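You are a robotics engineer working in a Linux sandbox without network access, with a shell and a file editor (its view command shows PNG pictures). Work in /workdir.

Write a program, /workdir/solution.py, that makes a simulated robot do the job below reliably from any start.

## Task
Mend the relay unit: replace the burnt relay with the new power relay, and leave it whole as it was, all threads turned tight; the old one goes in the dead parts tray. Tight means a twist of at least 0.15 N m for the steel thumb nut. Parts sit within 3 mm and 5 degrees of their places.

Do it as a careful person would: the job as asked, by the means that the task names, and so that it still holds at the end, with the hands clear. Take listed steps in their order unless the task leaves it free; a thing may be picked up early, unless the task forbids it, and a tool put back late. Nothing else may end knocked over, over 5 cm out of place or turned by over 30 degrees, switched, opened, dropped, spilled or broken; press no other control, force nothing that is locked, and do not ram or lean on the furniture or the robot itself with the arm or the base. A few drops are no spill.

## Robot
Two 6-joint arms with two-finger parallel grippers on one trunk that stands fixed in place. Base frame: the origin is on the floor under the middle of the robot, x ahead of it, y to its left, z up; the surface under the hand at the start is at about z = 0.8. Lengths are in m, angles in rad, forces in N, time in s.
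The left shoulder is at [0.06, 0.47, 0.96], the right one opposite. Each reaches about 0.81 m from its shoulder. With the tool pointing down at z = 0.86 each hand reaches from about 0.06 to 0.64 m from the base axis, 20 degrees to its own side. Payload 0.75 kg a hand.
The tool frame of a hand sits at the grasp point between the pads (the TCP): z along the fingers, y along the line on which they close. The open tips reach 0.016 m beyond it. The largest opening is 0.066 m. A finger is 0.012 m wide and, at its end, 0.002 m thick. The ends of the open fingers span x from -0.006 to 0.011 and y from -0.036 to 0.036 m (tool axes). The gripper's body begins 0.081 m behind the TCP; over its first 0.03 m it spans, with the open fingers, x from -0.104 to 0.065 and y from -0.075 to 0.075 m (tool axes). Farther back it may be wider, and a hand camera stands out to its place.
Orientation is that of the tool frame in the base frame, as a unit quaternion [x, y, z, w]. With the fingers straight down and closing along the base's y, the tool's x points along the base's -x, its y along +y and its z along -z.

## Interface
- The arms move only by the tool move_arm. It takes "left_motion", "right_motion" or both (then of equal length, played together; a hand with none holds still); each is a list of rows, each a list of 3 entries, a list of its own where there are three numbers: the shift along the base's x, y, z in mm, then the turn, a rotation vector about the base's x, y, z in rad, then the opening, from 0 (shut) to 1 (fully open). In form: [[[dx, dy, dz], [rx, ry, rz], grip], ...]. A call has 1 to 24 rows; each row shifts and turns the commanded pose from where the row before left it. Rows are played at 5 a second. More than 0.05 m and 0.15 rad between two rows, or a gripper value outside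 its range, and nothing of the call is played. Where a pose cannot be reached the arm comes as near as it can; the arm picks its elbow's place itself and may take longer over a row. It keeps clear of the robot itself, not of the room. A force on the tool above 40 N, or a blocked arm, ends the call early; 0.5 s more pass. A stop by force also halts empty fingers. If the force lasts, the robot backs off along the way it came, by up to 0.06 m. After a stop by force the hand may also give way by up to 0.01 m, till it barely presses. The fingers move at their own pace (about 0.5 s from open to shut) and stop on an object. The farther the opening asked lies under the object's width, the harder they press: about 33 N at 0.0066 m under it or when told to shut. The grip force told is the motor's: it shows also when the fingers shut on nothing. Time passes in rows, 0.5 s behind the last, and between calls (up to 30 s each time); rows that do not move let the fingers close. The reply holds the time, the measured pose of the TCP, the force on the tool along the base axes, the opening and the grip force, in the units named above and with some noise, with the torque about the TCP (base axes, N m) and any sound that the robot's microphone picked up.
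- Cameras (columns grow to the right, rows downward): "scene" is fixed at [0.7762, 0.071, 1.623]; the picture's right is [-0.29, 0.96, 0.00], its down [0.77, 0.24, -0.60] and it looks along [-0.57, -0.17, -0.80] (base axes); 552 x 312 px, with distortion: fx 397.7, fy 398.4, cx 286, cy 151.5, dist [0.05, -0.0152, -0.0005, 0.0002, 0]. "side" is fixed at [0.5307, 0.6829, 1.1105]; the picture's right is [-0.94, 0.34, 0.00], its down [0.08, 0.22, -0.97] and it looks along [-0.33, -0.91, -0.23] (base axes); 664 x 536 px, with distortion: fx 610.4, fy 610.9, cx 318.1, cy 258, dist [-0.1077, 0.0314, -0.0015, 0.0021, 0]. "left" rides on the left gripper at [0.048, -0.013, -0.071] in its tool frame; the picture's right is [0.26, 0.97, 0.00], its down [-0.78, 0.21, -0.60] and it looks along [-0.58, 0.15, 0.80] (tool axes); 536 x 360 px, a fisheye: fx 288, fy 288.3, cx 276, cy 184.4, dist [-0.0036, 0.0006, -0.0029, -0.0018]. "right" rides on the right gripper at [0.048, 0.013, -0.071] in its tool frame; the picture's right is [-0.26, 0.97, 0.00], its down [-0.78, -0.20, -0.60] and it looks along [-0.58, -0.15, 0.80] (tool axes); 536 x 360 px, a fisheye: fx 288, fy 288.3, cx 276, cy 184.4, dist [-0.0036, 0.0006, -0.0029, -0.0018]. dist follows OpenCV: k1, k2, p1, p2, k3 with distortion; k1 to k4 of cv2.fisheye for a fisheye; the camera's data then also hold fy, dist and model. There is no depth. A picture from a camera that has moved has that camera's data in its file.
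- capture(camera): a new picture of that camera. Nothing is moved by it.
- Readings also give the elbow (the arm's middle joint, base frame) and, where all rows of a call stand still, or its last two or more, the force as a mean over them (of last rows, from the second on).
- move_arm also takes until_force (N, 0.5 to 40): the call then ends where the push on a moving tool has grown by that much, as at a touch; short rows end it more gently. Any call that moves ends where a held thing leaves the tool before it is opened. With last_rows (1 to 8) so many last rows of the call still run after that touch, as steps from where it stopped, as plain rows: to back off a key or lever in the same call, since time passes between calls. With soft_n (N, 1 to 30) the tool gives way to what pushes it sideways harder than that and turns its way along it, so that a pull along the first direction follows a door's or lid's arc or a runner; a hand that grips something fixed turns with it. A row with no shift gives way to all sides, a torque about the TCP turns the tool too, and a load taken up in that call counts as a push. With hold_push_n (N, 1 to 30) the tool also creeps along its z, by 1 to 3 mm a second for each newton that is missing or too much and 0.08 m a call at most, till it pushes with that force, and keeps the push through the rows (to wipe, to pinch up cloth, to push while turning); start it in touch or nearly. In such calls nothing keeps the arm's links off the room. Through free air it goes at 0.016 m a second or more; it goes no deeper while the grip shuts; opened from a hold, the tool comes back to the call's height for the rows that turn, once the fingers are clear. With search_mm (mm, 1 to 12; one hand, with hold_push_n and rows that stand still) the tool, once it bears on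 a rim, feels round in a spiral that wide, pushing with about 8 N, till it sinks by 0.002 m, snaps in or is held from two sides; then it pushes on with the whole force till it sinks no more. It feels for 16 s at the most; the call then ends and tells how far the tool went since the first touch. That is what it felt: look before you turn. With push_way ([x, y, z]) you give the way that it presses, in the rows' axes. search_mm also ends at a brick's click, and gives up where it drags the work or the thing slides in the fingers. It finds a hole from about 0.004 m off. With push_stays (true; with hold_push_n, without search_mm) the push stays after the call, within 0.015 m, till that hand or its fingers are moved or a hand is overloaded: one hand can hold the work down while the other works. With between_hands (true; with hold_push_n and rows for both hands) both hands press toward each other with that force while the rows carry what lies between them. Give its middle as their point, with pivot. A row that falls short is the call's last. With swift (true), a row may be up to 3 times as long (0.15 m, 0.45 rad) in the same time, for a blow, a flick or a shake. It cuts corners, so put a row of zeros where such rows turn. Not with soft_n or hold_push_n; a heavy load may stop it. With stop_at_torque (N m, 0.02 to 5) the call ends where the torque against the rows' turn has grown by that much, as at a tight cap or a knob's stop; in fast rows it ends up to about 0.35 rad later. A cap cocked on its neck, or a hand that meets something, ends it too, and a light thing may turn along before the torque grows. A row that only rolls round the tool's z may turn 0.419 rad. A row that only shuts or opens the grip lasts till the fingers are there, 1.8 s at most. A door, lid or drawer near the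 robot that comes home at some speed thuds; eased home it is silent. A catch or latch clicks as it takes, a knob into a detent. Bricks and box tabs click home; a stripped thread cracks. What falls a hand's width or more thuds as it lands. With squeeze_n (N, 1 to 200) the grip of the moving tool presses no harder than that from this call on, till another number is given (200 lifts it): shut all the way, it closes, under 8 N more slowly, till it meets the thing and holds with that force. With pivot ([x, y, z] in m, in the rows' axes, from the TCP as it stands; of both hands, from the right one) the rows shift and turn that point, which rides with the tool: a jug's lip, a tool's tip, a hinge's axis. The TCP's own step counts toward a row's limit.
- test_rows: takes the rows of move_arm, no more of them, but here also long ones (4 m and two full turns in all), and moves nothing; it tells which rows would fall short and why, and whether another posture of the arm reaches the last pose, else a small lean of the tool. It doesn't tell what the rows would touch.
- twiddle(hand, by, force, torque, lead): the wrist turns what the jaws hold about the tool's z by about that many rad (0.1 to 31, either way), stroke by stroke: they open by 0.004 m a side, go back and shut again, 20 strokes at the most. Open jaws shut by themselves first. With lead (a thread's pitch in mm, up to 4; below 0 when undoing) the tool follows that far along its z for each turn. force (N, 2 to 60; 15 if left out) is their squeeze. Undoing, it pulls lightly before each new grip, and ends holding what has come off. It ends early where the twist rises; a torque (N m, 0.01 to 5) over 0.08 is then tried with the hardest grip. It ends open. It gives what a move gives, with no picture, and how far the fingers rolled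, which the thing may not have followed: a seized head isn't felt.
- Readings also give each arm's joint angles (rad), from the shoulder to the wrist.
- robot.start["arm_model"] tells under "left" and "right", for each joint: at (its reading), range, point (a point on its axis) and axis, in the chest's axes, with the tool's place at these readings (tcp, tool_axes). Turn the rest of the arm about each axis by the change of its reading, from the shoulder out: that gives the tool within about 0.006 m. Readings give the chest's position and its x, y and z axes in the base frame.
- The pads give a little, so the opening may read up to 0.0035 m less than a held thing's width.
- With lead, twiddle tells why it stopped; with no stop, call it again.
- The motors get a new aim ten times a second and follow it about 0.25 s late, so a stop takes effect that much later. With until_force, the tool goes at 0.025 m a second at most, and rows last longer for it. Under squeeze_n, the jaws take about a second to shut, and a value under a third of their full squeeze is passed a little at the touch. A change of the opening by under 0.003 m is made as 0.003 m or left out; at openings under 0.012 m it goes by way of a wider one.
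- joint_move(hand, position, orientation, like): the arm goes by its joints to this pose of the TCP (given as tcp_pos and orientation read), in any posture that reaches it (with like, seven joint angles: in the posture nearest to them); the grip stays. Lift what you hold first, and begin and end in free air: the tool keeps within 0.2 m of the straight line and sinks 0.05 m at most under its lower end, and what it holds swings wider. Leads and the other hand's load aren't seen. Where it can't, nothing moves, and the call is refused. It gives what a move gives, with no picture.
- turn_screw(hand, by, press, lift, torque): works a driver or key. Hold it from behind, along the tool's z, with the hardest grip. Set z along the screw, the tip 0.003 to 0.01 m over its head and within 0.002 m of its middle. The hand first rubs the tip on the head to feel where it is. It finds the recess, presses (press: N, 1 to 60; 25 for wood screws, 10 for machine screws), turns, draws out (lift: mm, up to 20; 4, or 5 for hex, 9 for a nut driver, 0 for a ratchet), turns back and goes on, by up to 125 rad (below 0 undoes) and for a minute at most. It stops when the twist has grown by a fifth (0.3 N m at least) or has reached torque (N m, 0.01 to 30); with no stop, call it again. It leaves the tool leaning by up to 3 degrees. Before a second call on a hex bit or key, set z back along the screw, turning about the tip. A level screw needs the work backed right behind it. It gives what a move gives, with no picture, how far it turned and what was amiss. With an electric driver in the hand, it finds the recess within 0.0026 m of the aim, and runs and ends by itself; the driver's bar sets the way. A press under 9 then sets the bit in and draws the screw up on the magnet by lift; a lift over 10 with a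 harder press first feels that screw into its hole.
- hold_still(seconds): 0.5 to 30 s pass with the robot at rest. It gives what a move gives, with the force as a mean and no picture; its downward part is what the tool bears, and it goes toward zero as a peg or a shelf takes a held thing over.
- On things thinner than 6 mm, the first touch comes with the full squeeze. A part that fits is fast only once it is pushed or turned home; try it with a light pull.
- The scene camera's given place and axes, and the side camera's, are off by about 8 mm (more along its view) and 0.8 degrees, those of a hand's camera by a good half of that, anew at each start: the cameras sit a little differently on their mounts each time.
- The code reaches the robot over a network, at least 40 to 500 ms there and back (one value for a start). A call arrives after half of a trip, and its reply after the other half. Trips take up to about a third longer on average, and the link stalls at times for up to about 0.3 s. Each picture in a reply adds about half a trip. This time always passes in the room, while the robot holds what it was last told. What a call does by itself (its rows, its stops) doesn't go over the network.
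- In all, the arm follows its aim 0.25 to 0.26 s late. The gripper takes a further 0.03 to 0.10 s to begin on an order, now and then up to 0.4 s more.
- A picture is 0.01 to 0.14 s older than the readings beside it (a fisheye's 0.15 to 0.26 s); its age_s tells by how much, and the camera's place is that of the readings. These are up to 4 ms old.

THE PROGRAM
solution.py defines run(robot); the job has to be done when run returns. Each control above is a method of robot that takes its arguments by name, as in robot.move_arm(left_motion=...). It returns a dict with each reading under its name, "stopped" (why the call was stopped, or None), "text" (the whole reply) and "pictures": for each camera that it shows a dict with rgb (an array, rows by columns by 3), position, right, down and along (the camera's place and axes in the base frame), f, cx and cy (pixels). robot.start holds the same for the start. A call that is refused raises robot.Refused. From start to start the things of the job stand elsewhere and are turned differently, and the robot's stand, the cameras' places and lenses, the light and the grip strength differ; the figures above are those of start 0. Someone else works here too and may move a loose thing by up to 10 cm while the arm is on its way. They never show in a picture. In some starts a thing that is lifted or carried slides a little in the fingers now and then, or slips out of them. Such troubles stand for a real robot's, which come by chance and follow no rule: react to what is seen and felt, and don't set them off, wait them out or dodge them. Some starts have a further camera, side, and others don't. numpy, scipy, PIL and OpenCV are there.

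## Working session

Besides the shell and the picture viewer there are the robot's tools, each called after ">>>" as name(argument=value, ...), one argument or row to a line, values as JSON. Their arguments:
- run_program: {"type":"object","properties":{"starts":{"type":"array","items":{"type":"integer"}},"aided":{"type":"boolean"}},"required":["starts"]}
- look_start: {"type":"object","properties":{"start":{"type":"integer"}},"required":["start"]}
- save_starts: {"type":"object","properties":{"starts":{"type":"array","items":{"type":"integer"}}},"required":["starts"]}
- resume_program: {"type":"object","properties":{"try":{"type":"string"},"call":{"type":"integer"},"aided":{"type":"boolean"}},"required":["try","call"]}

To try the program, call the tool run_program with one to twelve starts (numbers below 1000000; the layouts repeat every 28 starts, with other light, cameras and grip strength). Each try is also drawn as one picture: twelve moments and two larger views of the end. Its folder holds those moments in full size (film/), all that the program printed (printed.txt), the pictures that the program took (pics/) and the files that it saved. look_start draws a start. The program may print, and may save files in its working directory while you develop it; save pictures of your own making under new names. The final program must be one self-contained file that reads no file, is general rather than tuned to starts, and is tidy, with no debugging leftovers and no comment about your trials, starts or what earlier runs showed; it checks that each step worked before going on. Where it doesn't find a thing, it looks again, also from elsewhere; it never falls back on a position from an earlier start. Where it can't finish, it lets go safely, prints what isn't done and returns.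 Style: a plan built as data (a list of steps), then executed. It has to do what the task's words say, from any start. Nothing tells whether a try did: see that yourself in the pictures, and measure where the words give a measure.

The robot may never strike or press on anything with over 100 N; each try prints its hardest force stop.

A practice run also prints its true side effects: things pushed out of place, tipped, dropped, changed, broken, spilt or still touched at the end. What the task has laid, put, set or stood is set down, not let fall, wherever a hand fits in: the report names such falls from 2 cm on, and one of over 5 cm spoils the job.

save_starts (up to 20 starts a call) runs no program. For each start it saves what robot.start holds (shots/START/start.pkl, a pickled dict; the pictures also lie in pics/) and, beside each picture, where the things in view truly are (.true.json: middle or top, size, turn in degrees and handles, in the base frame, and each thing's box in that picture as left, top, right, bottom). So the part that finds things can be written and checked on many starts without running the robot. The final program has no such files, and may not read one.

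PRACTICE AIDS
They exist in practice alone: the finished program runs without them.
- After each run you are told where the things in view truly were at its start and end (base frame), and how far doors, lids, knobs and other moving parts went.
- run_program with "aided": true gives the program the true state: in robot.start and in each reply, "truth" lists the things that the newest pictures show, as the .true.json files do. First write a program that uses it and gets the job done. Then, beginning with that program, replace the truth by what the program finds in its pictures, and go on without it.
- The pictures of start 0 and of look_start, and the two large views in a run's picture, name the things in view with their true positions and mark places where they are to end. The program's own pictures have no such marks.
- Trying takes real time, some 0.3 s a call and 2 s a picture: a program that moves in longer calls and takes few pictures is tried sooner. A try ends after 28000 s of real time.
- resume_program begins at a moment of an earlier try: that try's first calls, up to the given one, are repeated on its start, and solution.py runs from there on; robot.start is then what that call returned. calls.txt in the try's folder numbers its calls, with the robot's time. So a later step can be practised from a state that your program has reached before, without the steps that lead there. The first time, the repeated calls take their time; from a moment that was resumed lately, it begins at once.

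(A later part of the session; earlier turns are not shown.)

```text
truly, at the end (base frame, m): relay unit middle [0.293, -0.397, 0.852], turned -171.0 degrees; unit cover middle [0.292, -0.398, 0.868], turned -171.0 degrees; power relay middle [0.335, -0.362, 0.86], turned -171.0 degrees; power relay middle [0.288, -0.369, 0.86], turned -171.0 degrees; steel thumb nut middle [0.364, -0.4, 0.896], turned -150.0 degrees; steel thumb nut middle [0.225, -0.422, 0.894], turned -151.0 degrees; burnt relay middle [0.43, 0.145, 0.816], turned -130.0 degrees; dead parts tray top [0.434, 0.139, 0.804], turned -79.0 degrees; relay holder middle [0.392, -0.292, 0.814], turned -119.0 degrees; cell tester load key middle [0.568, -0.509, 0.828], slid to -0.0 (shut 0.0, open 0.002); cell tester middle [0.58, -0.485, 0.821], turned -90.0 degrees; aa battery middle [0.56, -0.577, 0.807], turned 0.0 degrees; aa battery middle [0.56, -0.605, 0.807], turned 0.0 degrees; spare memory chip middle [0.524, 0.532, 0.806], turned -90.0 degrees; aa battery middle [0.56, -0.633, 0.807], turned 0.0 degrees; spare memory chip middle [0.55, 0.532, 0.806], turned -98.0 degrees
truly, parts that move: cell contact slider slides from 0 (shut) to 7 (open) mm: 0 at the start, 0 to 0 on the way, 0 at the end; chip tester test key slides from 0 (shut) to 2 (open) mm: -0 at the start, -0 to -0 on the way, -0 at the end; test socket lid turns from 0 (shut) to 105 (open) degrees: -0 at the start, -0 to -0 on the way, -0 at the end; chip tester power switch slides from 0 (shut) to 12 (open) mm: 0 at the start, 0 to 0 on the way, 0 at the end; sprung cell contact slides from 0 (shut) to 4 (open) mm: -0 at the start, -0 to -0 on the way, -0 at the end; cell tester load key slides from 0 (shut) to 2 (open)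 mm: -0 at the start, -0 to -0 on the way, -0 at the end
Could not stand the new relay up: the new relay slipped out of the right hand.
Could not tighten the left nut: the right fingers missed the thumb nut.
Could not tighten the left nut: the right hand does not reach there.
Could not tighten the left nut: the right hand did not get to its place.
Could not tighten the left nut: the thumb nut slipped out of the right hand.
Could not tighten the left nut: the right arm was stopped: stopped in row 3 (right hand): the force on the tool passed its limit at 40 N (the readings are from after the stop); the commanded pose is now the measured one.
The right hand could not clear away: the thumb nut slipped out of the right hand
Not done: tighten the left nut

start 20: the program ran to its end; ended at 911 s after 524 calls; force stops 0; side effects: none; picture: runs/043_start20/film.png
truly, at the start (base frame, m): relay unit middle [0.377, -0.08, 0.849], turned -117.0 degrees; unit cover middle [0.377, -0.08, 0.864], turned -117.0 degrees; power relay middle [0.442, -0.296, 0.822], turned -106.0 degrees; steel thumb nut middle [0.42, -0.024, 0.892], turned -117.0 degrees; steel thumb nut middle [0.356, -0.148, 0.892], turned -117.0 degrees; dead parts tray top [0.416, 0.135, 0.804], turned -76.0 degrees; dead parts tray middle [0.416, 0.135, 0.812], turned -76.0 degrees; jumper board middle [0.567, 0.017, 0.811], turned -73.0 degrees; edge connector adapter middle [0.55, -0.049, 0.804], turned -95.0 degrees; relay holder middle [0.444, -0.263, 0.814], turned -70.0 degrees; printer port bracket middle [0.627, 0.028, 0.813], turned -82.0 degrees; 20-pin memory chip marked 006 middle [0.554, -0.1, 0.805], turned -102.0 degrees; clear relay middle [0.598, -0.058, 0.812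], turned -83.0 degrees; 20-pin memory chip marked 005 middle [0.564, -0.101, 0.805], turned -112.0 degrees; chip tester power switch middle [0.567, 0.344, 0.845], slid to 0.0 (shut 0.0, open 0.012); 16-pin memory chip middle [0.578, -0.104, 0.805], turned -98.0 degrees
truly, at the end (base frame, m): relay unit middle [0.377, -0.08, 0.849], turned -117.0 degrees; unit cover middle [0.377, -0.08, 0.864], turned -117.0 degrees; power relay middle [0.345, -0.379, 0.822], turned -179.0 degrees; steel thumb nut middle [0.447, -0.119, 0.807], turned -138.0 degrees; steel thumb nut middle [0.356, -0.148, 0.892], turned -117.0 degrees; dead parts tray top [0.416, 0.135, 0.804], turned -76.0 degrees; cell contact slider middle [0.55, -0.459, 0.839], slid to 0.0 (shut 0.0, open 0.007); spare memory chip middle [0.524, 0.532, 0.806], turned -90.0 degrees; cell tester load key middle [0.568, -0.509, 0.828], slid to -0.0 (shut 0.0, open 0.002); spare memory chip middle [0.55, 0.532, 0.806], turned -98.0 degrees; chip tray middle [0.55, 0.56, 0.805], turned -90.0 degrees; aa battery middle [0.56, -0.577, 0.807], turned 0.0 degrees; aa battery middle [0.56, -0.605, 0.807], turned 0.0 degrees; aa battery middle [0.56, -0.633, 0.807], turned 0.0 degrees; cell tester middle [0.58, -0.485, 0.821], turned -90.0 degrees; chip tester test key middle [0.568, 0.412, 0.84], slid to -0.0 (shut 0.0, open 0.002)
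truly, parts that move: chip tester power switch slides from 0 (shut) to 12 (open) mm: 0 at the start, 0 to 0 on the way, 0 at the end; cell contact slider slides from 0 (shut) to 7 (open) mm: 0 at the start, 0 to 0 on the way, 0 at the end; cell tester load key slides from 0 (shut) to 2 (open) mm: -0 at the start, -0 to -0 on the way, -0 at the end; chip tester test key slides from 0 (shut) to 2 (open) mm: -0 at the start, -0 to -0 on the way, -0 at the end; test socket lid turns from 0 (shut) to 105 (open) degrees: -0 at the start, -0 to -0 on the way, -0 at the end; sprung cell contact slides from 0 (shut) to 4 (open) mm: -0 at the start, -0 to -0 on the way, -0 at the end
Could not stand the new relay up: the right fingers missed the new relay.
Could not stand the new relay up: the new relay slipped out of the right hand.
Could not take off the left nut: the thumb nut slipped out of the right hand.
Could not take off the left nut: the right fingers missed the thumb nut.
Could not take off the left nut: the right hand does not reach there.
Could not take off the left nut: the right fingers missed the thumb nut.
Could not take off the left nut: the right hand does not reach there.
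Not done: take off the left nut

start 22: the program ran to its end; ended at 1658 s after 1135 calls; force stops 5, the hardest at 40 N; side effects: ru nut is still touched; picture: runs/043_start22/film.png
truly, at the start (base frame, m): relay unit middle [0.447, -0.069, 0.849], turned -76.0 degrees; unit cover middle [0.447, -0.069, 0.864], turned -76.0 degrees; power relay middle [0.485, -0.31, 0.822], turned 98.0 degrees; steel thumb nut middle [0.442, 0.002, 0.892], turned -76.0 degrees; steel thumb nut middle [0.475, -0.134, 0.892], turned -76.0 degrees; dead parts tray top [0.46, 0.137, 0.804], turned -79.0 degrees; dead parts tray middle [0.46, 0.137, 0.812], turned -79.0 degrees; relay holder middle [0.504, -0.344, 0.814], turned -123.0 degrees; 20-pin memory chip marked 006 middle [0.654, -0.1, 0.805], turned -102.0 degrees; tin signal modulator middle [0.678, -0.193, 0.813], turned -98.0 degrees; 20-pin memory chip marked 005 middle [0.664, -0.101, 0.805], turned -112.0 degrees; red wire middle [0.681, -0.217, 0.803]; edge connector adapter middle [0.65, -0.049, 0.804], turned -95.0 degrees; orange wire middle [0.689, -0.216, 0.805]; 16-pin memory chip middle [0.678, -0.104, 0.805], turned -98.0 degrees; blue wire middle [0.69, -0.231, 0.804]
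truly, at the end (base frame, m): relay unit middle [0.44, -0.089, 0.849], turned -75.0 degrees; unit cover middle [0.439, -0.089, 0.864], turned -75.0 degrees; power relay middle [0.413, -0.095, 0.855], turned -75.0 degrees; steel thumb nut middle [0.434, -0.018, 0.894], turned -165.0 degrees; steel thumb nut middle [0.469, -0.153, 0.892], turned -79.0 degrees; burnt relay middle [0.459, 0.134, 0.816], turned -131.0 degrees; dead parts tray top [0.46, 0.137, 0.804], turned -79.0 degrees; dead parts tray middle [0.46, 0.137, 0.812], turned -79.0 degrees; edge connector adapter middle [0.65, -0.049, 0.804], turned -95.0 degrees; jumper board middle [0.667, 0.017, 0.811], turned -73.0 degrees; 20-pin memory chip marked 006 middle [0.654, -0.1, 0.805], turned -102.0 degrees; 20-pin memory chip marked 005 middle [0.664, -0.101, 0.805], turned -112.0 degrees; 16-pin memory chip middle [0.678, -0.104, 0.805], turned -98.0 degrees; clear relay middle [0.698, -0.058, 0.812], turned -83.0 degrees; slot cover middle [0.697, -0.128, 0.805], turned -59.0 degrees; printer port bracket middle [0.727, 0.028, 0.813], turned -82.0 degrees
truly, parts that move: chip tester power switch slides from 0 (shut) to 12 (open) mm: 0 at the start, 0 to 0 on the way, 0 at the end; chip tester test key slides from 0 (shut) to 2 (open) mm: -0 at the start, -0 to -0 on the way, -0 at the end; cell contact slider slides from 0 (shut) to 7 (open) mm: 0 at the start, 0 to 0 on the way, 0 at the end; cell tester load key slides from 0 (shut) to 2 (open) mm: -0 at the start, -0 to -0 on the way, -0 at the end; test socket lid turns from 0 (shut) to 105 (open) degrees: -0 at the start, -0 to -0 on the way, -0 at the end; sprung cell contact slides from 0 (shut) to 4 (open) mm: -0 at the start, -0 to -0 on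 the way, -0 at the end
Could not tighten the left nut: the left fingers missed the thumb nut.
Could not tighten the left nut: the left arm was stopped: stopped in row 4 (left hand): the force on the tool passed its limit at 40 N (the readings are from after the stop); the commanded pose is now the measured one.
Could not tighten the left nut: the left arm was stopped: stopped in row 4 (left hand): the force on the tool passed its limit at 40 N (the readings are from after the stop); the commanded pose is now the measured one.
Could not tighten the left nut: the left arm was stopped: stopped in row 4 (left hand): the force on the tool passed its limit at 40 N (the readings are from after the stop); the commanded pose is now the measured one.
Could not tighten the left nut: the left arm was stopped: stopped in row 4 (left hand): the force on the tool passed its limit at 40 N (the readings are from after the stop); the commanded pose is now the measured one.
The left hand could not clear away: the left arm was stopped: stopped in row 4 (left hand): the force on the tool passed its limit at 40 N (the readings are from after the stop); the commanded pose is now the measured one
Not done: tighten the left nut

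start 27: the program ran to its end; ended at 1597 s after 1117 calls; force stops 0; side effects: none; picture: runs/043_start27/film.png
truly, at the start (base frame, m): relay unit middle [0.405, 0.0, 0.849], turned -108.0 degrees; unit cover middle [0.405, 0.0, 0.864], turned -108.0 degrees; power relay middle [0.38, -0.169, 0.814], turned -89.0 degrees; steel thumb nut middle [0.439, 0.063, 0.892], turned -108.0 degrees; steel thumb nut middle [0.394, -0.07, 0.892], turned -108.0 degrees; dead parts tray top [0.406, 0.22, 0.804], turned -117.0 degrees; relay holder middle [0.398, -0.235, 0.814], turned -95.0 degrees; dead parts tray middle [0.406, 0.22, 0.812], turned -117.0 degrees; tin signal modulator middle [0.578, -0.093, 0.813], turned -98.0 degrees; red wire middle [0.581, -0.117, 0.803]; 20-pin memory chip marked 006 middle [0.554, 0.001, 0.805], turned -102.0 degrees; orange wire middle [0.589, -0.116, 0.805]; blue wire middle [0.59, -0.131, 0.804]; jumper board middle [0.567, 0.117, 0.811], turned -73.0 degrees; 20-pin memory chip marked 005 middle [0.564, 0.0, 0.805], turned -112.0 degrees; black wire middle [0.601, -0.122, 0.807]
truly, at the end (base frame, m): relay unit middle [0.404, 0.0, 0.849], turned -108.0 degrees; unit cover middle [0.404, 0.0, 0.864], turned -108.0 degrees; power relay middle [0.377, 0.009, 0.855], turned -108.0 degrees; steel thumb nut middle [0.436, 0.063, 0.892], turned -90.0 degrees; steel thumb nut middle [0.394, -0.07, 0.892], turned -86.0 degrees; burnt relay middle [0.403, 0.224, 0.816], turned -126.0 degrees; dead parts tray top [0.406, 0.22, 0.804], turned -117.0 degrees; chip tester test key middle [0.568, 0.512, 0.84], slid to -0.0 (shut 0.0, open 0.002); chip tester power switch middle [0.567, 0.444, 0.845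], slid to 0.0 (shut 0.0, open 0.012); spare memory chip middle [0.55, 0.632, 0.806], turned -98.0 degrees; test socket lid middle [0.613, 0.506, 0.853], turned to -0.0 degrees (shut 0.0, open 105.0); chip tray middle [0.55, 0.66, 0.805], turned -90.0 degrees; chip tester middle [0.595, 0.47, 0.828], turned -90.0 degrees; cell tester load key middle [0.568, -0.409, 0.828], slid to -0.0 (shut 0.0, open 0.002); cell contact slider middle [0.55, -0.359, 0.839], slid to 0.0 (shut 0.0, open 0.007); solder reel middle [0.545, -0.735, 0.812], turned -82.0 degrees
truly, parts that move: cell tester load key slides from 0 (shut) to 2 (open) mm: -0 at the start, -0 to -0 on the way, -0 at the end; cell contact slider slides from 0 (shut) to 7 (open) mm: 0 at the start, 0 to 0 on the way, 0 at the end; chip tester test key slides from 0 (shut) to 2 (open) mm: -0 at the start, -0 to -0 on the way, -0 at the end; chip tester power switch slides from 0 (shut) to 12 (open) mm: 0 at the start, 0 to 0 on the way, 0 at the end; test socket lid turns from 0 (shut) to 105 (open) degrees: -0 at the start, -0 to -0 on the way, -0 at the end
Could not stand the new relay up: the new relay slipped out of the right hand.
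Could not plug in the new relay: the new relay is not home.
Done #1117 t1597

start 17: the program ran to its end; ended at 1242 s after 849 calls; force stops 0; side effects: none; picture: runs/043_start17/film.png
truly, at the start (base frame, m): relay unit middle [0.428, -0.031, 0.849], turned -57.0 degrees; unit cover middle [0.428, -0.031, 0.864], turned -57.0 degrees; power relay middle [0.491, -0.249, 0.82], turned -45.0 degrees; steel thumb nut middle [0.4, 0.034, 0.892], turned -57.0 degrees; steel thumb nut middle [0.476, -0.083, 0.892], turned -57.0 degrees; dead parts tray top [0.411, 0.266, 0.804], turned -79.0 degrees; dead parts tray middle [0.411, 0.266, 0.812], turned -79.0 degrees; relay holder middle [0.496, -0.202, 0.814], turned -87.0 degrees; jumper board middle [0.617, 0.117, 0.811], turned -73.0 degrees; edge connector adapter middle [0.6, 0.051, 0.804], turned -95.0 degrees; 20-pin memory chip marked 006 middle [0.604, 0.0, 0.805], turned -102.0 degrees; 20-pin memory chip marked 005 middle [0.614, -0.001, 0.805], turned -112.0 degrees; tin signal modulator middle [0.628, -0.093, 0.813], turned -98.0 degrees; clear relay middle [0.648, 0.042, 0.812], turned -83.0 degrees
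truly, at the end (base frame, m): relay unit middle [0.424, -0.035, 0.849], turned -57.0 degrees; unit cover middle [0.393, -0.792, 0.84], turned -91.0 degrees; power relay middle [0.374, -0.01, 0.855], turned -57.0 degrees; power relay middle [0.402, -0.05, 0.855], turned -57.0 degrees; power relay middle [0.427, -0.091, 0.855], turned -57.0 degrees; steel thumb nut middle [0.503, 0.421, 0.807], turned 32.0 degrees; steel thumb nut middle [0.506, -0.355, 0.807], turned -58.0 degrees; burnt relay middle [0.41, 0.269, 0.816], turned -120.0 degrees; dead parts tray top [0.411, 0.266, 0.804], turned -79.0 degrees; spare memory chip middle [0.574, 0.632, 0.806], turned -90.0 degrees; chip tester power switch middle [0.617, 0.444, 0.845], slid to 0.0 (shut 0.0, open 0.012); spare memory chip middle [0.6, 0.632, 0.806], turned -98.0 degrees; aa battery middle [0.61, -0.533, 0.807], turned 0.0 degrees; aa battery middle [0.61, -0.505, 0.807], turned 0.0 degrees; dead parts tray middle [0.411, 0.266, 0.812], turned -79.0 degrees; chip tray middle [0.6, 0.66, 0.805], turned -90.0 degrees
truly, parts that move: cell tester load key slides from 0 (shut) to 2 (open) mm: -0 at the start, -0 to -0 on the way, -0 at the end; cell contact slider slides from 0 (shut) to 7 (open) mm: 0 at the start, 0 to 0 on the way, 0 at the end; sprung cell contact slides from 0 (shut) to 4 (open) mm: -0 at the start, -0 to -0 on the way, -0 at the end; chip tester power switch slides from 0 (shut) to 12 (open) mm: 0 at the start, 0 to 0 on the way, 0 at the end; test socket lid turns from 0 (shut) to 105 (open) degrees: -0 at the start, -0 to -0 on the way, -0 at the end; chip tester test key slides from 0 (shut) to 2 (open) mm: -0 at the start, -0 to -0 on the way, -0 at the end
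Could not stand the new relay up: the right fingers missed the new relay.
Could not plug in the new relay: the new relay is not home.
Could not plug in the new relay: the new relay is not home.
Could not plug in the new relay: the new relay is not home.
Could not plug in the new relay: the new relay is not home.
Could not plug in the new relay: the new relay is not home.
Not done: plug in the new relay

start 10: the program ran to its end; ended at 1828 s after 1209 calls; force stops 0; side effects: none; picture: runs/043_start10/film.png
truly, at the start (base frame, m): relay unit middle [0.435, -0.028, 0.849], turned -70.0 degrees; unit cover middle [0.435, -0.028, 0.864], turned -70.0 degrees; power relay middle [0.396, -0.226, 0.814], turned 178.0 degrees; steel thumb nut middle [0.422, 0.042, 0.892], turned -70.0 degrees; steel thumb nut middle [0.471, -0.09, 0.892], turned -70.0 degrees; dead parts tray top [0.416, 0.193, 0.804], turned -94.0 degrees; dead parts tray middle [0.416, 0.193, 0.812], turned -94.0 degrees; relay holder middle [0.468, -0.243, 0.814], turned -76.0 degrees; jumper board middle [0.617, 0.067, 0.811], turned -73.0 degrees; edge connector adapter middle [0.6, 0.001, 0.804], turned -95.0 degrees; 20-pin memory chip marked 006 middle [0.604, -0.05, 0.805], turned -102.0 degrees; 20-pin memory chip marked 005 middle [0.614, -0.051, 0.805], turned -112.0 degrees; tin signal modulator middle [0.628, -0.143, 0.813], turned -98.0 degrees; 16-pin memory chip middle [0.628, -0.054, 0.805], turned -98.0 degrees; red wire middle [0.631, -0.167, 0.803]; orange wire middle [0.639, -0.166, 0.805]
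truly, at the end (base frame, m): relay unit middle [0.434, -0.03, 0.849], turned -70.0 degrees; unit cover middle [0.434, -0.03, 0.864], turned -70.0 degrees; power relay middle [0.408, -0.04, 0.855], turned -70.0 degrees; steel thumb nut middle [0.42, 0.039, 0.892], turned 153.0 degrees; steel thumb nut middle [0.469, -0.092, 0.892], turned -61.0 degrees; burnt relay middle [0.408, 0.201, 0.816], turned -129.0 degrees; dead parts tray top [0.416, 0.193, 0.804], turned -94.0 degrees; spare memory chip middle [0.574, 0.582, 0.806], turned -90.0 degrees; chip tester test key middle [0.618, 0.462, 0.84], slid to -0.0 (shut 0.0, open 0.002); spare memory chip middle [0.6, 0.582, 0.806], turned -98.0 degrees; chip tray middle [0.6, 0.61, 0.805], turned -90.0 degrees; aa battery middle [0.61, -0.583, 0.807], turned 0.0 degrees; chip tester power switch middle [0.617, 0.394, 0.845], slid to 0.0 (shut 0.0, open 0.012); test socket lid middle [0.663, 0.456, 0.853], turned to -0.0 degrees (shut 0.0, open 105.0); cell tester middle [0.63, -0.435, 0.821], turned -90.0 degrees; chip tester middle [0.645, 0.42, 0.828], turned -90.0 degrees
truly, parts that move: cell contact slider slides from 0 (shut) to 7 (open) mm: 0 at the start, 0 to 0 on the way, 0 at the end; chip tester test key slides from 0 (shut) to 2 (open) mm: -0 at the start, -0 to -0 on the way, -0 at the end; chip tester power switch slides from 0 (shut) to 12 (open) mm: 0 at the start, 0 to 0 on the way, 0 at the end; test socket lid turns from 0 (shut) to 105 (open) degrees: -0 at the start, -0 to -0 on the way, -0 at the end; cell tester load key slides from 0 (shut) to 2 (open) mm: -0 at the start, -0 to -0 on the way, -0 at the end; sprung cell contact slides from 0 (shut) to 4 (open) mm: -0 at the start, -0 to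 -0 on the way, -0 at the end
Could not plug in the new relay: the new relay is not home.
Could not plug in the new relay: the new relay is not home.
Could not plug in the new relay: the new relay is not home.
Could not plug in the new relay: the new relay is not home.
Done #1209 t1828

start 7: the program ran to its end; ended at 1351 s after 834 calls; force stops 0; side effects: none; picture: runs/043_start7/film.png
truly, at the start (base frame, m): relay unit middle [0.349, -0.061, 0.849], turned -48.0 degrees; unit cover middle [0.349, -0.061, 0.864], turned -48.0 degrees; power relay middle [0.38, -0.2, 0.822], turned -100.0 degrees; steel thumb nut middle [0.311, -0.001, 0.892], turned -48.0 degrees; steel thumb nut middle [0.405, -0.106, 0.892], turned -48.0 degrees; dead parts tray top [0.414, 0.18, 0.804], turned -94.0 degrees; dead parts tray middle [0.414, 0.18, 0.812], turned -94.0 degrees; relay holder middle [0.411, -0.247, 0.814], turned -108.0 degrees; cell contact slider middle [0.55, -0.409, 0.839], slid to 0.0 (shut 0.0, open 0.007); jumper board middle [0.567, 0.067, 0.811], turned -73.0 degrees; edge connector adapter middle [0.55, 0.002, 0.804], turned -95.0 degrees; tin signal modulator middle [0.578, -0.143, 0.813], turned -98.0 degrees; red wire middle [0.581, -0.167, 0.803]; blue wire middle [0.59, -0.181, 0.804]; orange wire middle [0.589, -0.166, 0.805]; black wire middle [0.602, -0.184, 0.808]
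truly, at the end (base frame, m): relay unit middle [0.346, -0.064, 0.849], turned -48.0 degrees; unit cover middle [0.399, -0.791, 0.84], turned -90.0 degrees; power relay middle [0.293, -0.047, 0.855], turned -48.0 degrees; power relay middle [0.326, -0.082, 0.855], turned -48.0 degrees; power relay middle [0.357, -0.118, 0.855], turned -48.0 degrees; steel thumb nut middle [0.308, -0.322, 0.807], turned -40.0 degrees; steel thumb nut middle [0.499, -0.336, 0.807], turned -38.0 degrees; burnt relay middle [0.408, 0.185, 0.816], turned -127.0 degrees; dead parts tray top [0.414, 0.18, 0.804], turned -94.0 degrees; spare memory chip middle [0.524, 0.582, 0.806], turned -90.0 degrees; chip tester test key middle [0.568, 0.462, 0.84], slid to -0.0 (shut 0.0, open 0.002); spare memory chip middle [0.55, 0.582, 0.806], turned -98.0 degrees; cell contact slider middle [0.55, -0.409, 0.839], slid to 0.0 (shut 0.0, open 0.007); chip tray middle [0.55, 0.61, 0.805], turned -90.0 degrees; aa battery middle [0.56, -0.555, 0.807], turned 0.0 degrees; aa battery middle [0.56, -0.583, 0.807], turned 0.0 degrees
truly, parts that move: cell contact slider slides from 0 (shut) to 7 (open) mm: 0 at the start, 0 to 0 on the way, 0 at the end; chip tester test key slides from 0 (shut) to 2 (open) mm: -0 at the start, -0 to -0 on the way, -0 at the end; chip tester power switch slides from 0 (shut) to 12 (open) mm: 0 at the start, 0 to 0 on the way, 0 at the end; test socket lid turns from 0 (shut) to 105 (open) degrees: -0 at the start, -0 to -0 on the way, -0 at the end; cell tester load key slides from 0 (shut) to 2 (open) mm: -0 at the start, -0 to -0 on the way, -0 at the end
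Could not plug in the new relay: the new relay is not home.
Could not plug in the new relay: the new relay is not home.
Could not plug in the new relay: the new relay is not home.
Could not plug in the new relay: the new relay is not home.
Could not plug in the new relay: the new relay is not home.
Not done: plug in the new relay

start 1: the program ran to its end; ended at 1391 s after 1027 calls; force stops 0; side effects: none; picture: runs/043_start1/film.png
truly, at the start (base frame, m): relay unit middle [0.416, -0.08, 0.849], turned -72.0 degrees; unit cover middle [0.416, -0.08, 0.864], turned -72.0 degrees; power relay middle [0.477, -0.278, 0.822], turned 36.0 degrees; steel thumb nut middle [0.405, -0.01, 0.892], turned -72.0 degrees; steel thumb nut middle [0.449, -0.143, 0.892], turned -72.0 degrees; dead parts tray top [0.474, 0.116, 0.804], turned -84.0 degrees; dead parts tray middle [0.474, 0.116, 0.812], turned -84.0 degrees; relay holder middle [0.528, -0.267, 0.814], turned -118.0 degrees; jumper board middle [0.667, 0.017, 0.811], turned -73.0 degrees; edge connector adapter middle [0.65, -0.048, 0.804], turned -95.0 degrees; 20-pin memory chip marked 006 middle [0.654, -0.099, 0.805], turned -102.0 degrees; 20-pin memory chip marked 005 middle [0.664, -0.1, 0.805], turned -112.0 degrees; clear relay middle [0.698, -0.058, 0.812], turned -83.0 degrees; tin signal modulator middle [0.678, -0.193, 0.813], turned -98.0 degrees; 16-pin memory chip middle [0.678, -0.104, 0.805], turned -98.0 degrees; red wire middle [0.681, -0.217, 0.803]
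truly, at the end (base frame, m): relay unit middle [0.409, -0.082, 0.849], turned -69.0 degrees; unit cover middle [0.408, -0.083, 0.864], turned -69.0 degrees; power relay middle [0.365, -0.047, 0.855], turned -69.0 degrees; power relay middle [0.383, -0.092, 0.855], turned -69.0 degrees; steel thumb nut middle [0.395, -0.013, 0.892], turned -86.0 degrees; steel thumb nut middle [0.444, -0.144, 0.892], turned -63.0 degrees; burnt relay middle [0.473, 0.125, 0.816], turned -131.0 degrees; dead parts tray top [0.474, 0.116, 0.804], turned -84.0 degrees; cell contact slider middle [0.65, -0.459, 0.839], slid to 0.0 (shut 0.0, open 0.007); spare memory chip middle [0.624, 0.532, 0.806], turned -90.0 degrees; aa battery middle [0.66, -0.577, 0.807], turned 0.0 degrees; aa battery middle [0.66, -0.605, 0.807], turned 0.0 degrees; relay holder middle [0.528, -0.267, 0.814], turned -118.0 degrees; spare memory chip middle [0.65, 0.532, 0.806], turned -98.0 degrees; chip tray middle [0.65, 0.56, 0.805], turned -90.0 degrees; aa battery middle [0.66, -0.633, 0.807], turned 0.0 degrees
truly, parts that move: cell contact slider slides from 0 (shut) to 7 (open) mm: 0 at the start, 0 to 0 on the way, 0 at the end; chip tester test key slides from 0 (shut) to 2 (open) mm: -0 at the start, -0 to -0 on the way, -0 at the end; cell tester load key slides from 0 (shut) to 2 (open) mm: -0 at the start, -0 to -0 on the way, -0 at the end; chip tester power switch slides from 0 (shut) to 12 (open) mm: 0 at the start, 0 to 0 on the way, 0 at the end; test socket lid turns from 0 (shut) to 105 (open) degrees: -0 at the start, -0 to -0 on the way, -0 at the end
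Done #1027 t1390

start 2: the program ran to its end; ended at 1340 s after 992 calls; force stops 0; side effects: none; picture: runs/043_start2/film.png
truly, at the start (base frame, m): relay unit middle [0.401, -0.111, 0.849], turned -87.0 degrees; unit cover middle [0.401, -0.111, 0.864], turned -87.0 degrees; power relay middle [0.412, -0.357, 0.814], turned -66.0 degrees; steel thumb nut middle [0.409, -0.041, 0.892], turned -87.0 degrees; steel thumb nut middle [0.416, -0.181, 0.892], turned -87.0 degrees; dead parts tray top [0.431, 0.167, 0.804], turned -86.0 degrees; dead parts tray middle [0.431, 0.167, 0.812], turned -86.0 degrees; jumper board middle [0.567, 0.017, 0.811], turned -73.0 degrees; relay holder middle [0.43, -0.279, 0.814], turned -76.0 degrees; edge connector adapter middle [0.55, -0.048, 0.804], turned -95.0 degrees; 20-pin memory chip marked 006 middle [0.554, -0.099, 0.805], turned -102.0 degrees; printer port bracket middle [0.627, 0.028, 0.813], turned -82.0 degrees; clear relay middle [0.598, -0.058, 0.812], turned -83.0 degrees; 20-pin memory chip marked 005 middle [0.564, -0.1, 0.805], turned -112.0 degrees; 16-pin memory chip middle [0.578, -0.104, 0.805], turned -98.0 degrees; ribbon cable middle [0.669, 0.014, 0.818], its own corners [[0.633, 0.049, 0.807], [0.64, 0.016, 0.806], [0.742, -0.038, 0.804], [0.754, -0.006, 0.805]], 73% lying open
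truly, at the end (base frame, m): relay unit middle [0.396, -0.114, 0.849], turned -85.0 degrees; unit cover middle [0.396, -0.113, 0.864], turned -85.0 degrees; power relay middle [0.364, -0.068, 0.855], turned -85.0 degrees; power relay middle [0.368, -0.116, 0.855], turned -85.0 degrees; power relay middle [0.372, -0.164, 0.855], turned -85.0 degrees; steel thumb nut middle [0.402, -0.043, 0.892], turned -84.0 degrees; steel thumb nut middle [0.413, -0.183, 0.892], turned -76.0 degrees; burnt relay middle [0.427, 0.171, 0.816], turned -128.0 degrees; dead parts tray top [0.431, 0.166, 0.804], turned -86.0 degrees; spare memory chip middle [0.524, 0.532, 0.806], turned -90.0 degrees; cell contact slider middle [0.55, -0.459, 0.839], slid to 0.0 (shut 0.0, open 0.007); sprung cell contact middle [0.558, -0.459, 0.836], slid to -0.0 (shut 0.0, open 0.004); spare memory chip middle [0.55, 0.532, 0.806], turned -98.0 degrees; cell tester load key middle [0.568, -0.509, 0.828], slid to -0.0 (shut 0.0, open 0.002); chip tray middle [0.55, 0.56, 0.805], turned -90.0 degrees; aa battery middle [0.56, -0.577, 0.807], turned 0.0 degrees
truly, parts that move: cell contact slider slides from 0 (shut) to 7 (open) mm: 0 at the start, 0 to 0 on the way, 0 at the end; sprung cell contact slides from 0 (shut) to 4 (open) mm: -0 at the start, -0 to -0 on the way, -0 at the end; cell tester load key slides from 0 (shut) to 2 (open) mm: -0 at the start, -0 to -0 on the way, -0 at the end; test socket lid turns from 0 (shut) to 105 (open) degrees: -0 at the start, -0 to -0 on the way, -0 at the end; chip tester test key slides from 0 (shut) to 2 (open) mm: -0 at the start, -0 to -0 on the way, -0 at the end; chip tester power switch slides from 0 (shut) to 12 (open) mm: 0 at the start,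 0 to 0 on the way, 0 at the end
Done #992 t1340
```

```bash
cd /workdir; for f in runs/043*/log.txt; do echo == $f; grep "PRINT\|proud\|Error\|REFUSED" $f | cut -c1-170; done
```

```text
== runs/043_start1/log.txt
  proud p063 new relay [0.7 0.1 0.6] 0.95/241 T[385 -93 855 y-70.0 t1]
  proud p081 thumb nut [0.4 0.4 -0.7] 0.66/58 T[445 -146 892 y-65.0 t0]
  proud p090 thumb nut [-0.1 0.0 1.1] 0.52/45 T[395 -13 892 y-86.0 t0]
PRINT #1027 t1390 Done #1027 t1390 w 0.0225
== runs/043_start10/log.txt
  proud p063 new relay [1.9 0.6 1.7] 0.98/247 T[408 -39 855 y-69.0 t3]
PRINT #622 t964 Could not plug in the new relay: the new relay is not home. w 0.0
  proud p069 new relay [1.9 0.3 1.6] 0.92/234 T[408 -40 855 y-69.0 t3]
PRINT #668 t1032 Could not plug in the new relay: the new relay is not home. w 0.0
  proud p075 new relay [2.1 0.5 1.2] 0.95/241 T[408 -40 855 y-69.0 t3]
PRINT #712 t1097 Could not plug in the new relay: the new relay is not home. w 0.0
  proud p081 new relay [1.7 0.3 1.1] 0.97/246 T[408 -40 855 y-69.0 t3]
PRINT #757 t1163 Could not plug in the new relay: the new relay is not home. w 0.0
  proud p087 new relay [1.1 -0.0 1.4] 0.96/244 T[408 -40 855 y-69.0 t2]
  proud p107 thumb nut [0.2 0.4 -0.8] 0.64/56 T[469 -92 892 y-62.0 t0]
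  proud p115 thumb nut [0.7 -0.5 -2.0] 0.85/75 T[420 39 892 y153.0 t0]
PRINT #1209 t1828 Done #1209 t1828 w 0.0223
== runs/043_start12/log.txt
  proud p062 new relay [0.4 0.8 0.3] 0.91/230 T[339 -57 855 y-103.0 t2]
  proud p079 thumb nut [0.1 0.1 -0.3] 0.73/65 T[362 -135 892 y-91.0 t0]
  proud p090 thumb nut [0.7 -0.5 -0.9] 0.85/75 T[393 2 892 y-97.0 t0]
PRINT #1041 t1378 Done #1041 t1378 w 0.0224
== runs/043_start13/log.txt
PRINT #108 t204 Could not stand the new relay up: the new relay slipped out of the right hand. w 0.0272
  proud p064 new relay [-1.1 -0.3 0.1] 0.97/245 T[335 -107 855 y-78.0 t2]
  proud p081 thumb nut [0.2 0.4 -0.1] 0.64/56 T[387 -168 892 y-66.0 t0]
PRINT #957 t1552 Could not tighten the left nut: the right fingers missed the thumb nut. w 0.0
PRINT #1000 t1641 Could not tighten the left nut: the right hand does not reach there. w 0.0
PRINT #1089 t1824 Could not tighten the left nut: the right hand did not get to its place. w 0.0223
PRINT #1094 t1833 Could not tighten the left nut: the thumb nut slipped out of the right hand. w 0.0223
PRINT #1167 t1963 Could not tighten the left nut: the right arm was stopped: stopped in row 3 (right hand): the force on the tool passed its limit at 40 N (the readings a
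PRINT #1174 t1976 The right hand could not clear away: the thumb nut slipped out of the right hand w 0.022
PRINT #1174 t1976 Not done: tighten the left nut w 0.022
== runs/043_start17/log.txt
PRINT #140 t230 Could not stand the new relay up: the right fingers missed the new relay. w 0.0
  proud p073 new relay [1.6 1.0 0.7] 1.00/208 T[401 -50 855 y-57.0 t3]
PRINT #672 t992 Could not plug in the new relay: the new relay is not home. w 0.0
  proud p079 new relay [1.9 1.2 1.0] 0.98/212 T[401 -50 855 y-57.0 t3]
PRINT #718 t1055 Could not plug in the new relay: the new relay is not home. w 0.0
  proud p085 new relay [2.1 1.4 1.0] 0.99/214 T[402 -50 855 y-57.0 t4]
PRINT #762 t1116 Could not plug in the new relay: the new relay is not home. w 0.0
  proud p091 new relay [2.3 1.4 0.8] 1.00/213 T[402 -50 855 y-57.0 t4]
PRINT #803 t1175 Could not plug in the new relay: the new relay is not home. w 0.0
  proud p097 new relay [2.5 1.6 0.6] 1.00/214 T[402 -50 855 y-57.0 t4]
PRINT #847 t1236 Could not plug in the new relay: the new relay is not home. w 0.0
PRINT #849 t1242 Not done: plug in the new relay w 0.0
== runs/043_start2/log.txt
  proud p065 new relay [0.0 0.1 -0.3] 0.96/241 T[369 -116 855 y-85.0 t0]
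  proud p082 thumb nut [0.6 0.1 -1.8] 0.74/64 T[413 -183 892 y-77.0 t0]
  proud p092 thumb nut [0.2 -0.0 -0.3] 0.81/71 T[402 -43 892 y-84.0 t0]
PRINT #992 t1340 Done #992 t1340 w 0.0224
== runs/043_start20/log.txt
PRINT #144 t242 Could not stand the new relay up: the right fingers missed the new relay. w 0.0
PRINT #177 t294 Could not stand the new relay up: the new relay slipped out of the right hand. w 0.0281
PRINT #369 t608 Could not take off the left nut: the thumb nut slipped out of the right hand. w 0.022
PRINT #432 t729 Could not take off the left nut: the right fingers missed the thumb nut. w 0.0
PRINT #452 t768 Could not take off the left nut: the right hand does not reach there. w 0.0
PRINT #496 t853 Could not take off the left nut: the right fingers missed the thumb nut. w 0.0
PRINT #523 t906 Could not take off the left nut: the right hand does not reach there. w 0.0
PRINT #524 t911 Not done: take off the left nut w 0.0
== runs/043_start22/log.txt
  proud p065 new relay [1.1 0.1 1.0] 0.97/246 T[415 -80 855 y-75.0 t2]
  proud p084 thumb nut [0.8 0.6 -1.5] 0.89/78 T[470 -139 892 y-80.0 t0]
PRINT #1080 t1575 Could not tighten the left nut: the left fingers missed the thumb nut. w 0.0
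PRINT #1127 t1645 Could not tighten the left nut: the left arm was stopped: stopped in row 4 (left hand): the force on the tool passed its limit at 40 N (the readings are
PRINT #1129 t1648 Could not tighten the left nut: the left arm was stopped: stopped in row 4 (left hand): the force on the tool passed its limit at 40 N (the readings are
PRINT #1131 t1651 Could not tighten the left nut: the left arm was stopped: stopped in row 4 (left hand): the force on the tool passed its limit at 40 N (the readings are
PRINT #1133 t1654 Could not tighten the left nut: the left arm was stopped: stopped in row 4 (left hand): the force on the tool passed its limit at 40 N (the readings are
PRINT #1135 t1658 The left hand could not clear away: the left arm was stopped: stopped in row 4 (left hand): the force on the tool passed its limit at 40 N (the readings
PRINT #1135 t1658 Not done: tighten the left nut w 0.0226
== runs/043_start27/log.txt
PRINT #151 t247 Could not stand the new relay up: the new relay slipped out of the right hand. w 0.023
  proud p074 new relay [1.2 1.2 0.5] 0.98/247 T[378 9 855 y-108.0 t2]
PRINT #688 t1009 Could not plug in the new relay: the new relay is not home. w 0.0
  proud p080 new relay [0.7 1.2 0.4] 0.96/241 T[378 9 855 y-108.0 t2]
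  proud p098 thumb nut [0.2 -0.1 -0.6] 0.67/58 T[394 -70 892 y-86.0 t0]
  proud p107 thumb nut [0.3 -0.4 -1.3] 0.81/71 T[436 63 892 y-90.0 t0]
PRINT #1117 t1597 Done #1117 t1597 w 0.0224
== runs/043_start5/log.txt
PRINT #98 t169 Could not stand the new relay up: the right fingers missed the new relay. w 0.0
PRINT #410 t650 Could not take off the cover: the cover slipped out of the right hand. w 0.0124
  proud p073 new relay [0.6 2.0 0.9] 0.96/242 T[258 -29 855 y-89.0 t3]
PRINT #628 t955 Could not plug in the new relay: the new relay is not home. w 0.0
  proud p079 new relay [0.6 0.8 0.6] 0.96/240 T[258 -29 855 y-89.0 t2]
PRINT #892 t1327 Could not tighten the right nut: the thumb nut does not show in its place. w 0.0224
PRINT #963 t1422 Could not tighten the right nut: the thumb nut does not show in its place. w 0.0224
PRINT #1037 t1525 Could not tighten the right nut: the thumb nut does not show in its place. w 0.0224
PRINT #1061 t1566 Could not tighten the right nut: the thumb nut slipped out of the right hand. w 0.0221
PRINT #1087 t1607 Could not tighten the right nut: the thumb nut slipped out of the right hand. w 0.0221
PRINT #1088 t1611 Not done: tighten the right nut w 0.0221
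== runs/043_start7/log.txt
  proud p075 new relay [1.1 1.1 0.7] 1.00/208 T[326 -82 855 y-48.0 t2]
PRINT #665 t1086 Could not plug in the new relay: the new relay is not home. w 0.0
  proud p081 new relay [1.3 1.3 0.6] 0.99/211 T[326 -82 855 y-48.0 t3]
PRINT #708 t1152 Could not plug in the new relay: the new relay is not home. w 0.0
  proud p087 new relay [1.4 1.3 0.8] 0.98/208 T[326 -82 855 y-48.0 t3]
PRINT #749 t1216 Could not plug in the new relay: the new relay is not home. w 0.0
  proud p093 new relay [1.4 1.3 0.8] 0.99/210 T[326 -82 855 y-48.0 t3]
PRINT #790 t1280 Could not plug in the new relay: the new relay is not home. w 0.0
  proud p099 new relay [1.7 1.6 0.8] 0.99/209 T[326 -82 855 y-48.0 t3]
PRINT #832 t1345 Could not plug in the new relay: the new relay is not home. w 0.0
PRINT #834 t1351 Not done: plug in the new relay w 0.0
== runs/043_start8/log.txt
  proud p082 new relay [0.6 0.5 0.0] 0.96/242 T[383 -83 855 y-105.0 t1]
  proud p100 thumb nut [0.5 0.1 -1.0] 0.59/51 T[403 -161 892 y-88.0 t0]
  proud p111 thumb nut [0.3 0.0 -0.5] 0.58/51 T[438 -25 892 y-101.0 t0]
PRINT #1155 t1505 Done #1155 t1505 w 0.0219
```

```bash
cd /workdir; awk '/STEP 13/{p=1} p' runs/043_start5/log.txt | cut -c1-200 | grep -v "stopped in row.*torque" | head -75
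```

```text
STEP 13 tighten the right nut #801 t1177
   see p097 relay unit OK 0.88/210 d [0.4 -0.2 0.0 0.3 -3.0 -1.3] at [274.3 -25.3 799.9] -88.1 T[286 -29 849 y-89.0 t0]
   see p098 relay unit OK 0.80/179 d [-2.7 -0.2 2.5 -0.5 13.8 -1.3] at [271.6 -25.5 802.4] -88.1 T[286 -29 849 y-89.0 t0]
   axis changed by [-24.1 -3.8 -0.2] sag [10.9 19.3 -0.2] tool z [-64.3 -28.8 -997.5]
   creep r [0.8 -0.1 -16.1] True went [1.2 -0.3 -16.3] F [1.3 1.7 2.5] #819 t1197
   stroke 5.1 5.50 False turned 5.49 err [-0.4 -0.7 -0.7] #825 t1206
   stroke 4.3 5.50 False turned 5.48 err [-0.5 -1.1 -0.6] #829 t1217
   stroke 3.4 5.50 False turned 5.48 err [-0.6 -1.5 -0.9] #833 t1229
   stroke 2.5 5.50 False turned 5.49 err [0.8 1.5 0.2] #838 t1242
   stroke 1.6 5.50 False turned 5.49 err [-0.0 -0.6 0.2] #844 t1254
   stroke 0.8 5.50 False turned 5.49 err [-1.2 -2.5 0.8] #852 t1269
   stroke 0.0 5.50 True turned 5.15 err [0.4 -0.4 -4.5] #859 t1284
   stroke 0.0 0.50 True turned 0.13 err [2.3 -0.7 -4.4] #869 t1297
   stroke 0.0 0.50 True turned 0.15 err [0.3 -0.7 0.5] #878 t1308
   stroke 0.0 0.45 False turned 0.45 err [0.1 -1.5 0.2] #882 t1314
   stroke 0.0 0.45 False turned 0.43 err [-0.6 -2.7 0.4] #888 t1323
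   see p099 relay unit OK 0.72/165 d [-2.3 -1.0 3.7 1.1 -4.0 -6.7] at [269.3 -26.5 806.1] -88.5 T[285 -30 849 y-89.0 t0]
PRINT #892 t1327 Could not tighten the right nut: the thumb nut does not show in its place. w 0.0224
   sight p102 thumb nut 0.69/183 [287.0 -94.2 892.0] tilt 2 head 3 T[298 -100 892 y-77.0 t0] #901 t1343
   see p103 relay unit OK 0.71/165 d [-1.0 0.1 2.0 0.7 -4.6 -0.5] at [268.3 -26.4 808.1] -88.5 T[285 -30 849 y-89.0 t0]
   see p104 relay unit OK 0.73/163 d [-0.1 0.2 -1.6 -0.7 14.5 0.3] at [268.2 -26.2 806.5] -88.5 T[285 -30 849 y-89.0 t0]
   axis changed by [-21.9 -10.6 -0.6] sag [14.1 20.5 -0.1] tool z [-47.1 -36.7 -998.2]
   creep r [-0.7 -0.6 -21.4] True went [-1.0 -0.5 -22.7] F [-0.4 -0.6  1.8] #919 t1367
   stroke 0.0 5.50 True turned 0.08 err [2.2 0.3 -3.9] #926 t1374
   stroke 0.0 0.50 True turned 0.03 err [0.9 2.0 -4.6] #935 t1385
   stroke 0.0 0.50 True turned 0.34 err [1.0 -0.1 0.1] #944 t1398
   stroke 0.0 0.45 False turned 0.46 err [-1.2 -0.9 -0.8] #951 t1407
   stroke 0.0 0.45 False turned 0.45 err [0.5 -0.1 0.5] #958 t1417
   see p105 relay unit OK 0.72/164 d [-0.8 -0.9 0.6 1.5 -3.5 -10.8] at [267.4 -27.1 807.1] -89.1 T[285 -30 849 y-90.0 t0]
PRINT #963 t1422 Could not tighten the right nut: the thumb nut does not show in its place. w 0.0224
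   sight p108 thumb nut 0.65/174 [285.0 -95.1 892.0] tilt 3 head 3 T[296 -100 892 y-80.0 t0] #972 t1438
   see p109 relay unit OK 0.70/162 d [-0.2 -0.0 1.2 0.0 -11.2 -0.4] at [267.2 -27.1 808.3] -89.2 T[285 -30 849 y-90.0 t0]
   see p110 relay unit OK 0.74/166 d [0.2 0.1 -2.4 -0.8 20.1 0.2] at [267.4 -27.0 805.9] -89.2 T[285 -30 849 y-90.0 t0]
   axis changed by [-24.4 -15.8 -0.7] sag [9.8 14.5 -0.2] tool z [-37.2 -46.9 -998.2]
   creep r [-1.3 0.4 -22.1] True went [-1.4 0.6 -23.0] F [0.4 0.1 3.1] #991 t1463
   stroke 0.0 5.50 True turned 0.12 err [0.1 0.7 -2.9] #996 t1469
   stroke 0.0 0.50 True turned 0.01 err [0.8 2.3 -4.1] #1005 t1480
   stroke 0.0 0.50 False turned 0.52 err [-1.7 -4.3 0.4] #1011 t1489
   stroke 0.0 0.50 True turned 0.43 err [-1.0 1.5 -0.7] #1019 t1501
   stroke 0.0 0.45 False turned 0.45 err [-0.9 -2.0 -1.2] #1026 t1511
   stroke 0.0 0.45 False turned 0.45 err [0.3 -0.9 -0.3] #1033 t1520
   see p111 relay unit OK 0.73/165 d [-0.5 -0.4 1.5 1.0 -17.5 -8.6] at [266.9 -27.4 807.4] -89.6 T[284 -31 849 y-91.0 t0]
PRINT #1037 t1525 Could not tighten the right nut: the thumb nut does not show in its place. w 0.0224
   sight p114 thumb nut 0.66/176 [284.0 -95.5 892.0] tilt 2 head -2 T[295 -101 892 y-83.0 t0] #1046 t1541
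  place thumb nut right [400.0 -480.0]
  best grip z [ 0.  0. -1.] y [-0.49  0.87  0.  ] crowd 0 roll 0.5
   creep r [-0.3 0.3 -40.3] True went [0.1 0.6 -39.9] F [0.7 0.2 2.9] #1055 t1557
  grasp right thumb nut w 0.0221 f 32.8 hold [5.0 0.6 27.3] moved [0.5 -0.6 -0.0] #1056 t1558
   creep r [0.0 0.0 30.0] False went [-3.1 -0.8 0.5] F [ -4.4  -6.3 -16. ] #1057 t1560
   !! #1058 t1562 ['stopped in row 4 (right hand): the held thing left the tool; the commanded pose is now the measured one']
PRINT #1061 t1566 Could not tighten the right nut: the thumb nut slipped out of the right hand. w 0.0221
   sight p117 thumb nut 0.69/185 [274.6 -106.7 892.2] tilt 3 head 3 T[286 -112 892 y-86.0 t0] #1070 t1580
  place thumb nut right [400.0 -480.0]
  best grip z [ 0.  0. -1.] y [-1.    0.01  0.  ] crowd 0 roll -0.6
   creep r [0.1 0.2 -39.3] True went [0.6 0.8 -40.1] F [1.6 0.8 2.9] #1079 t1596
  grasp right thumb nut w 0.0221 f 33.0 hold [4.7 0.2 26.0] moved [-0.5 -0.1 -0.1] #1080 t1597
   creep r [0.0 0.0 30.0] False went [-3.5 -0.2 2.2] F [ -4.   -5.4 -17.2] #1081 t1599
   !! #1084 t1603 ['stopped in row 3 (right hand): the force on the tool passed its limit at 40 N (the readings are from after the stop); the commande']
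PRINT #1087 t1607 Could not tighten the right nut: the thumb nut slipped out of the right hand. w 0.0221
PRINT #1088 t1611 Not done: tighten the right nut w 0.0221
```

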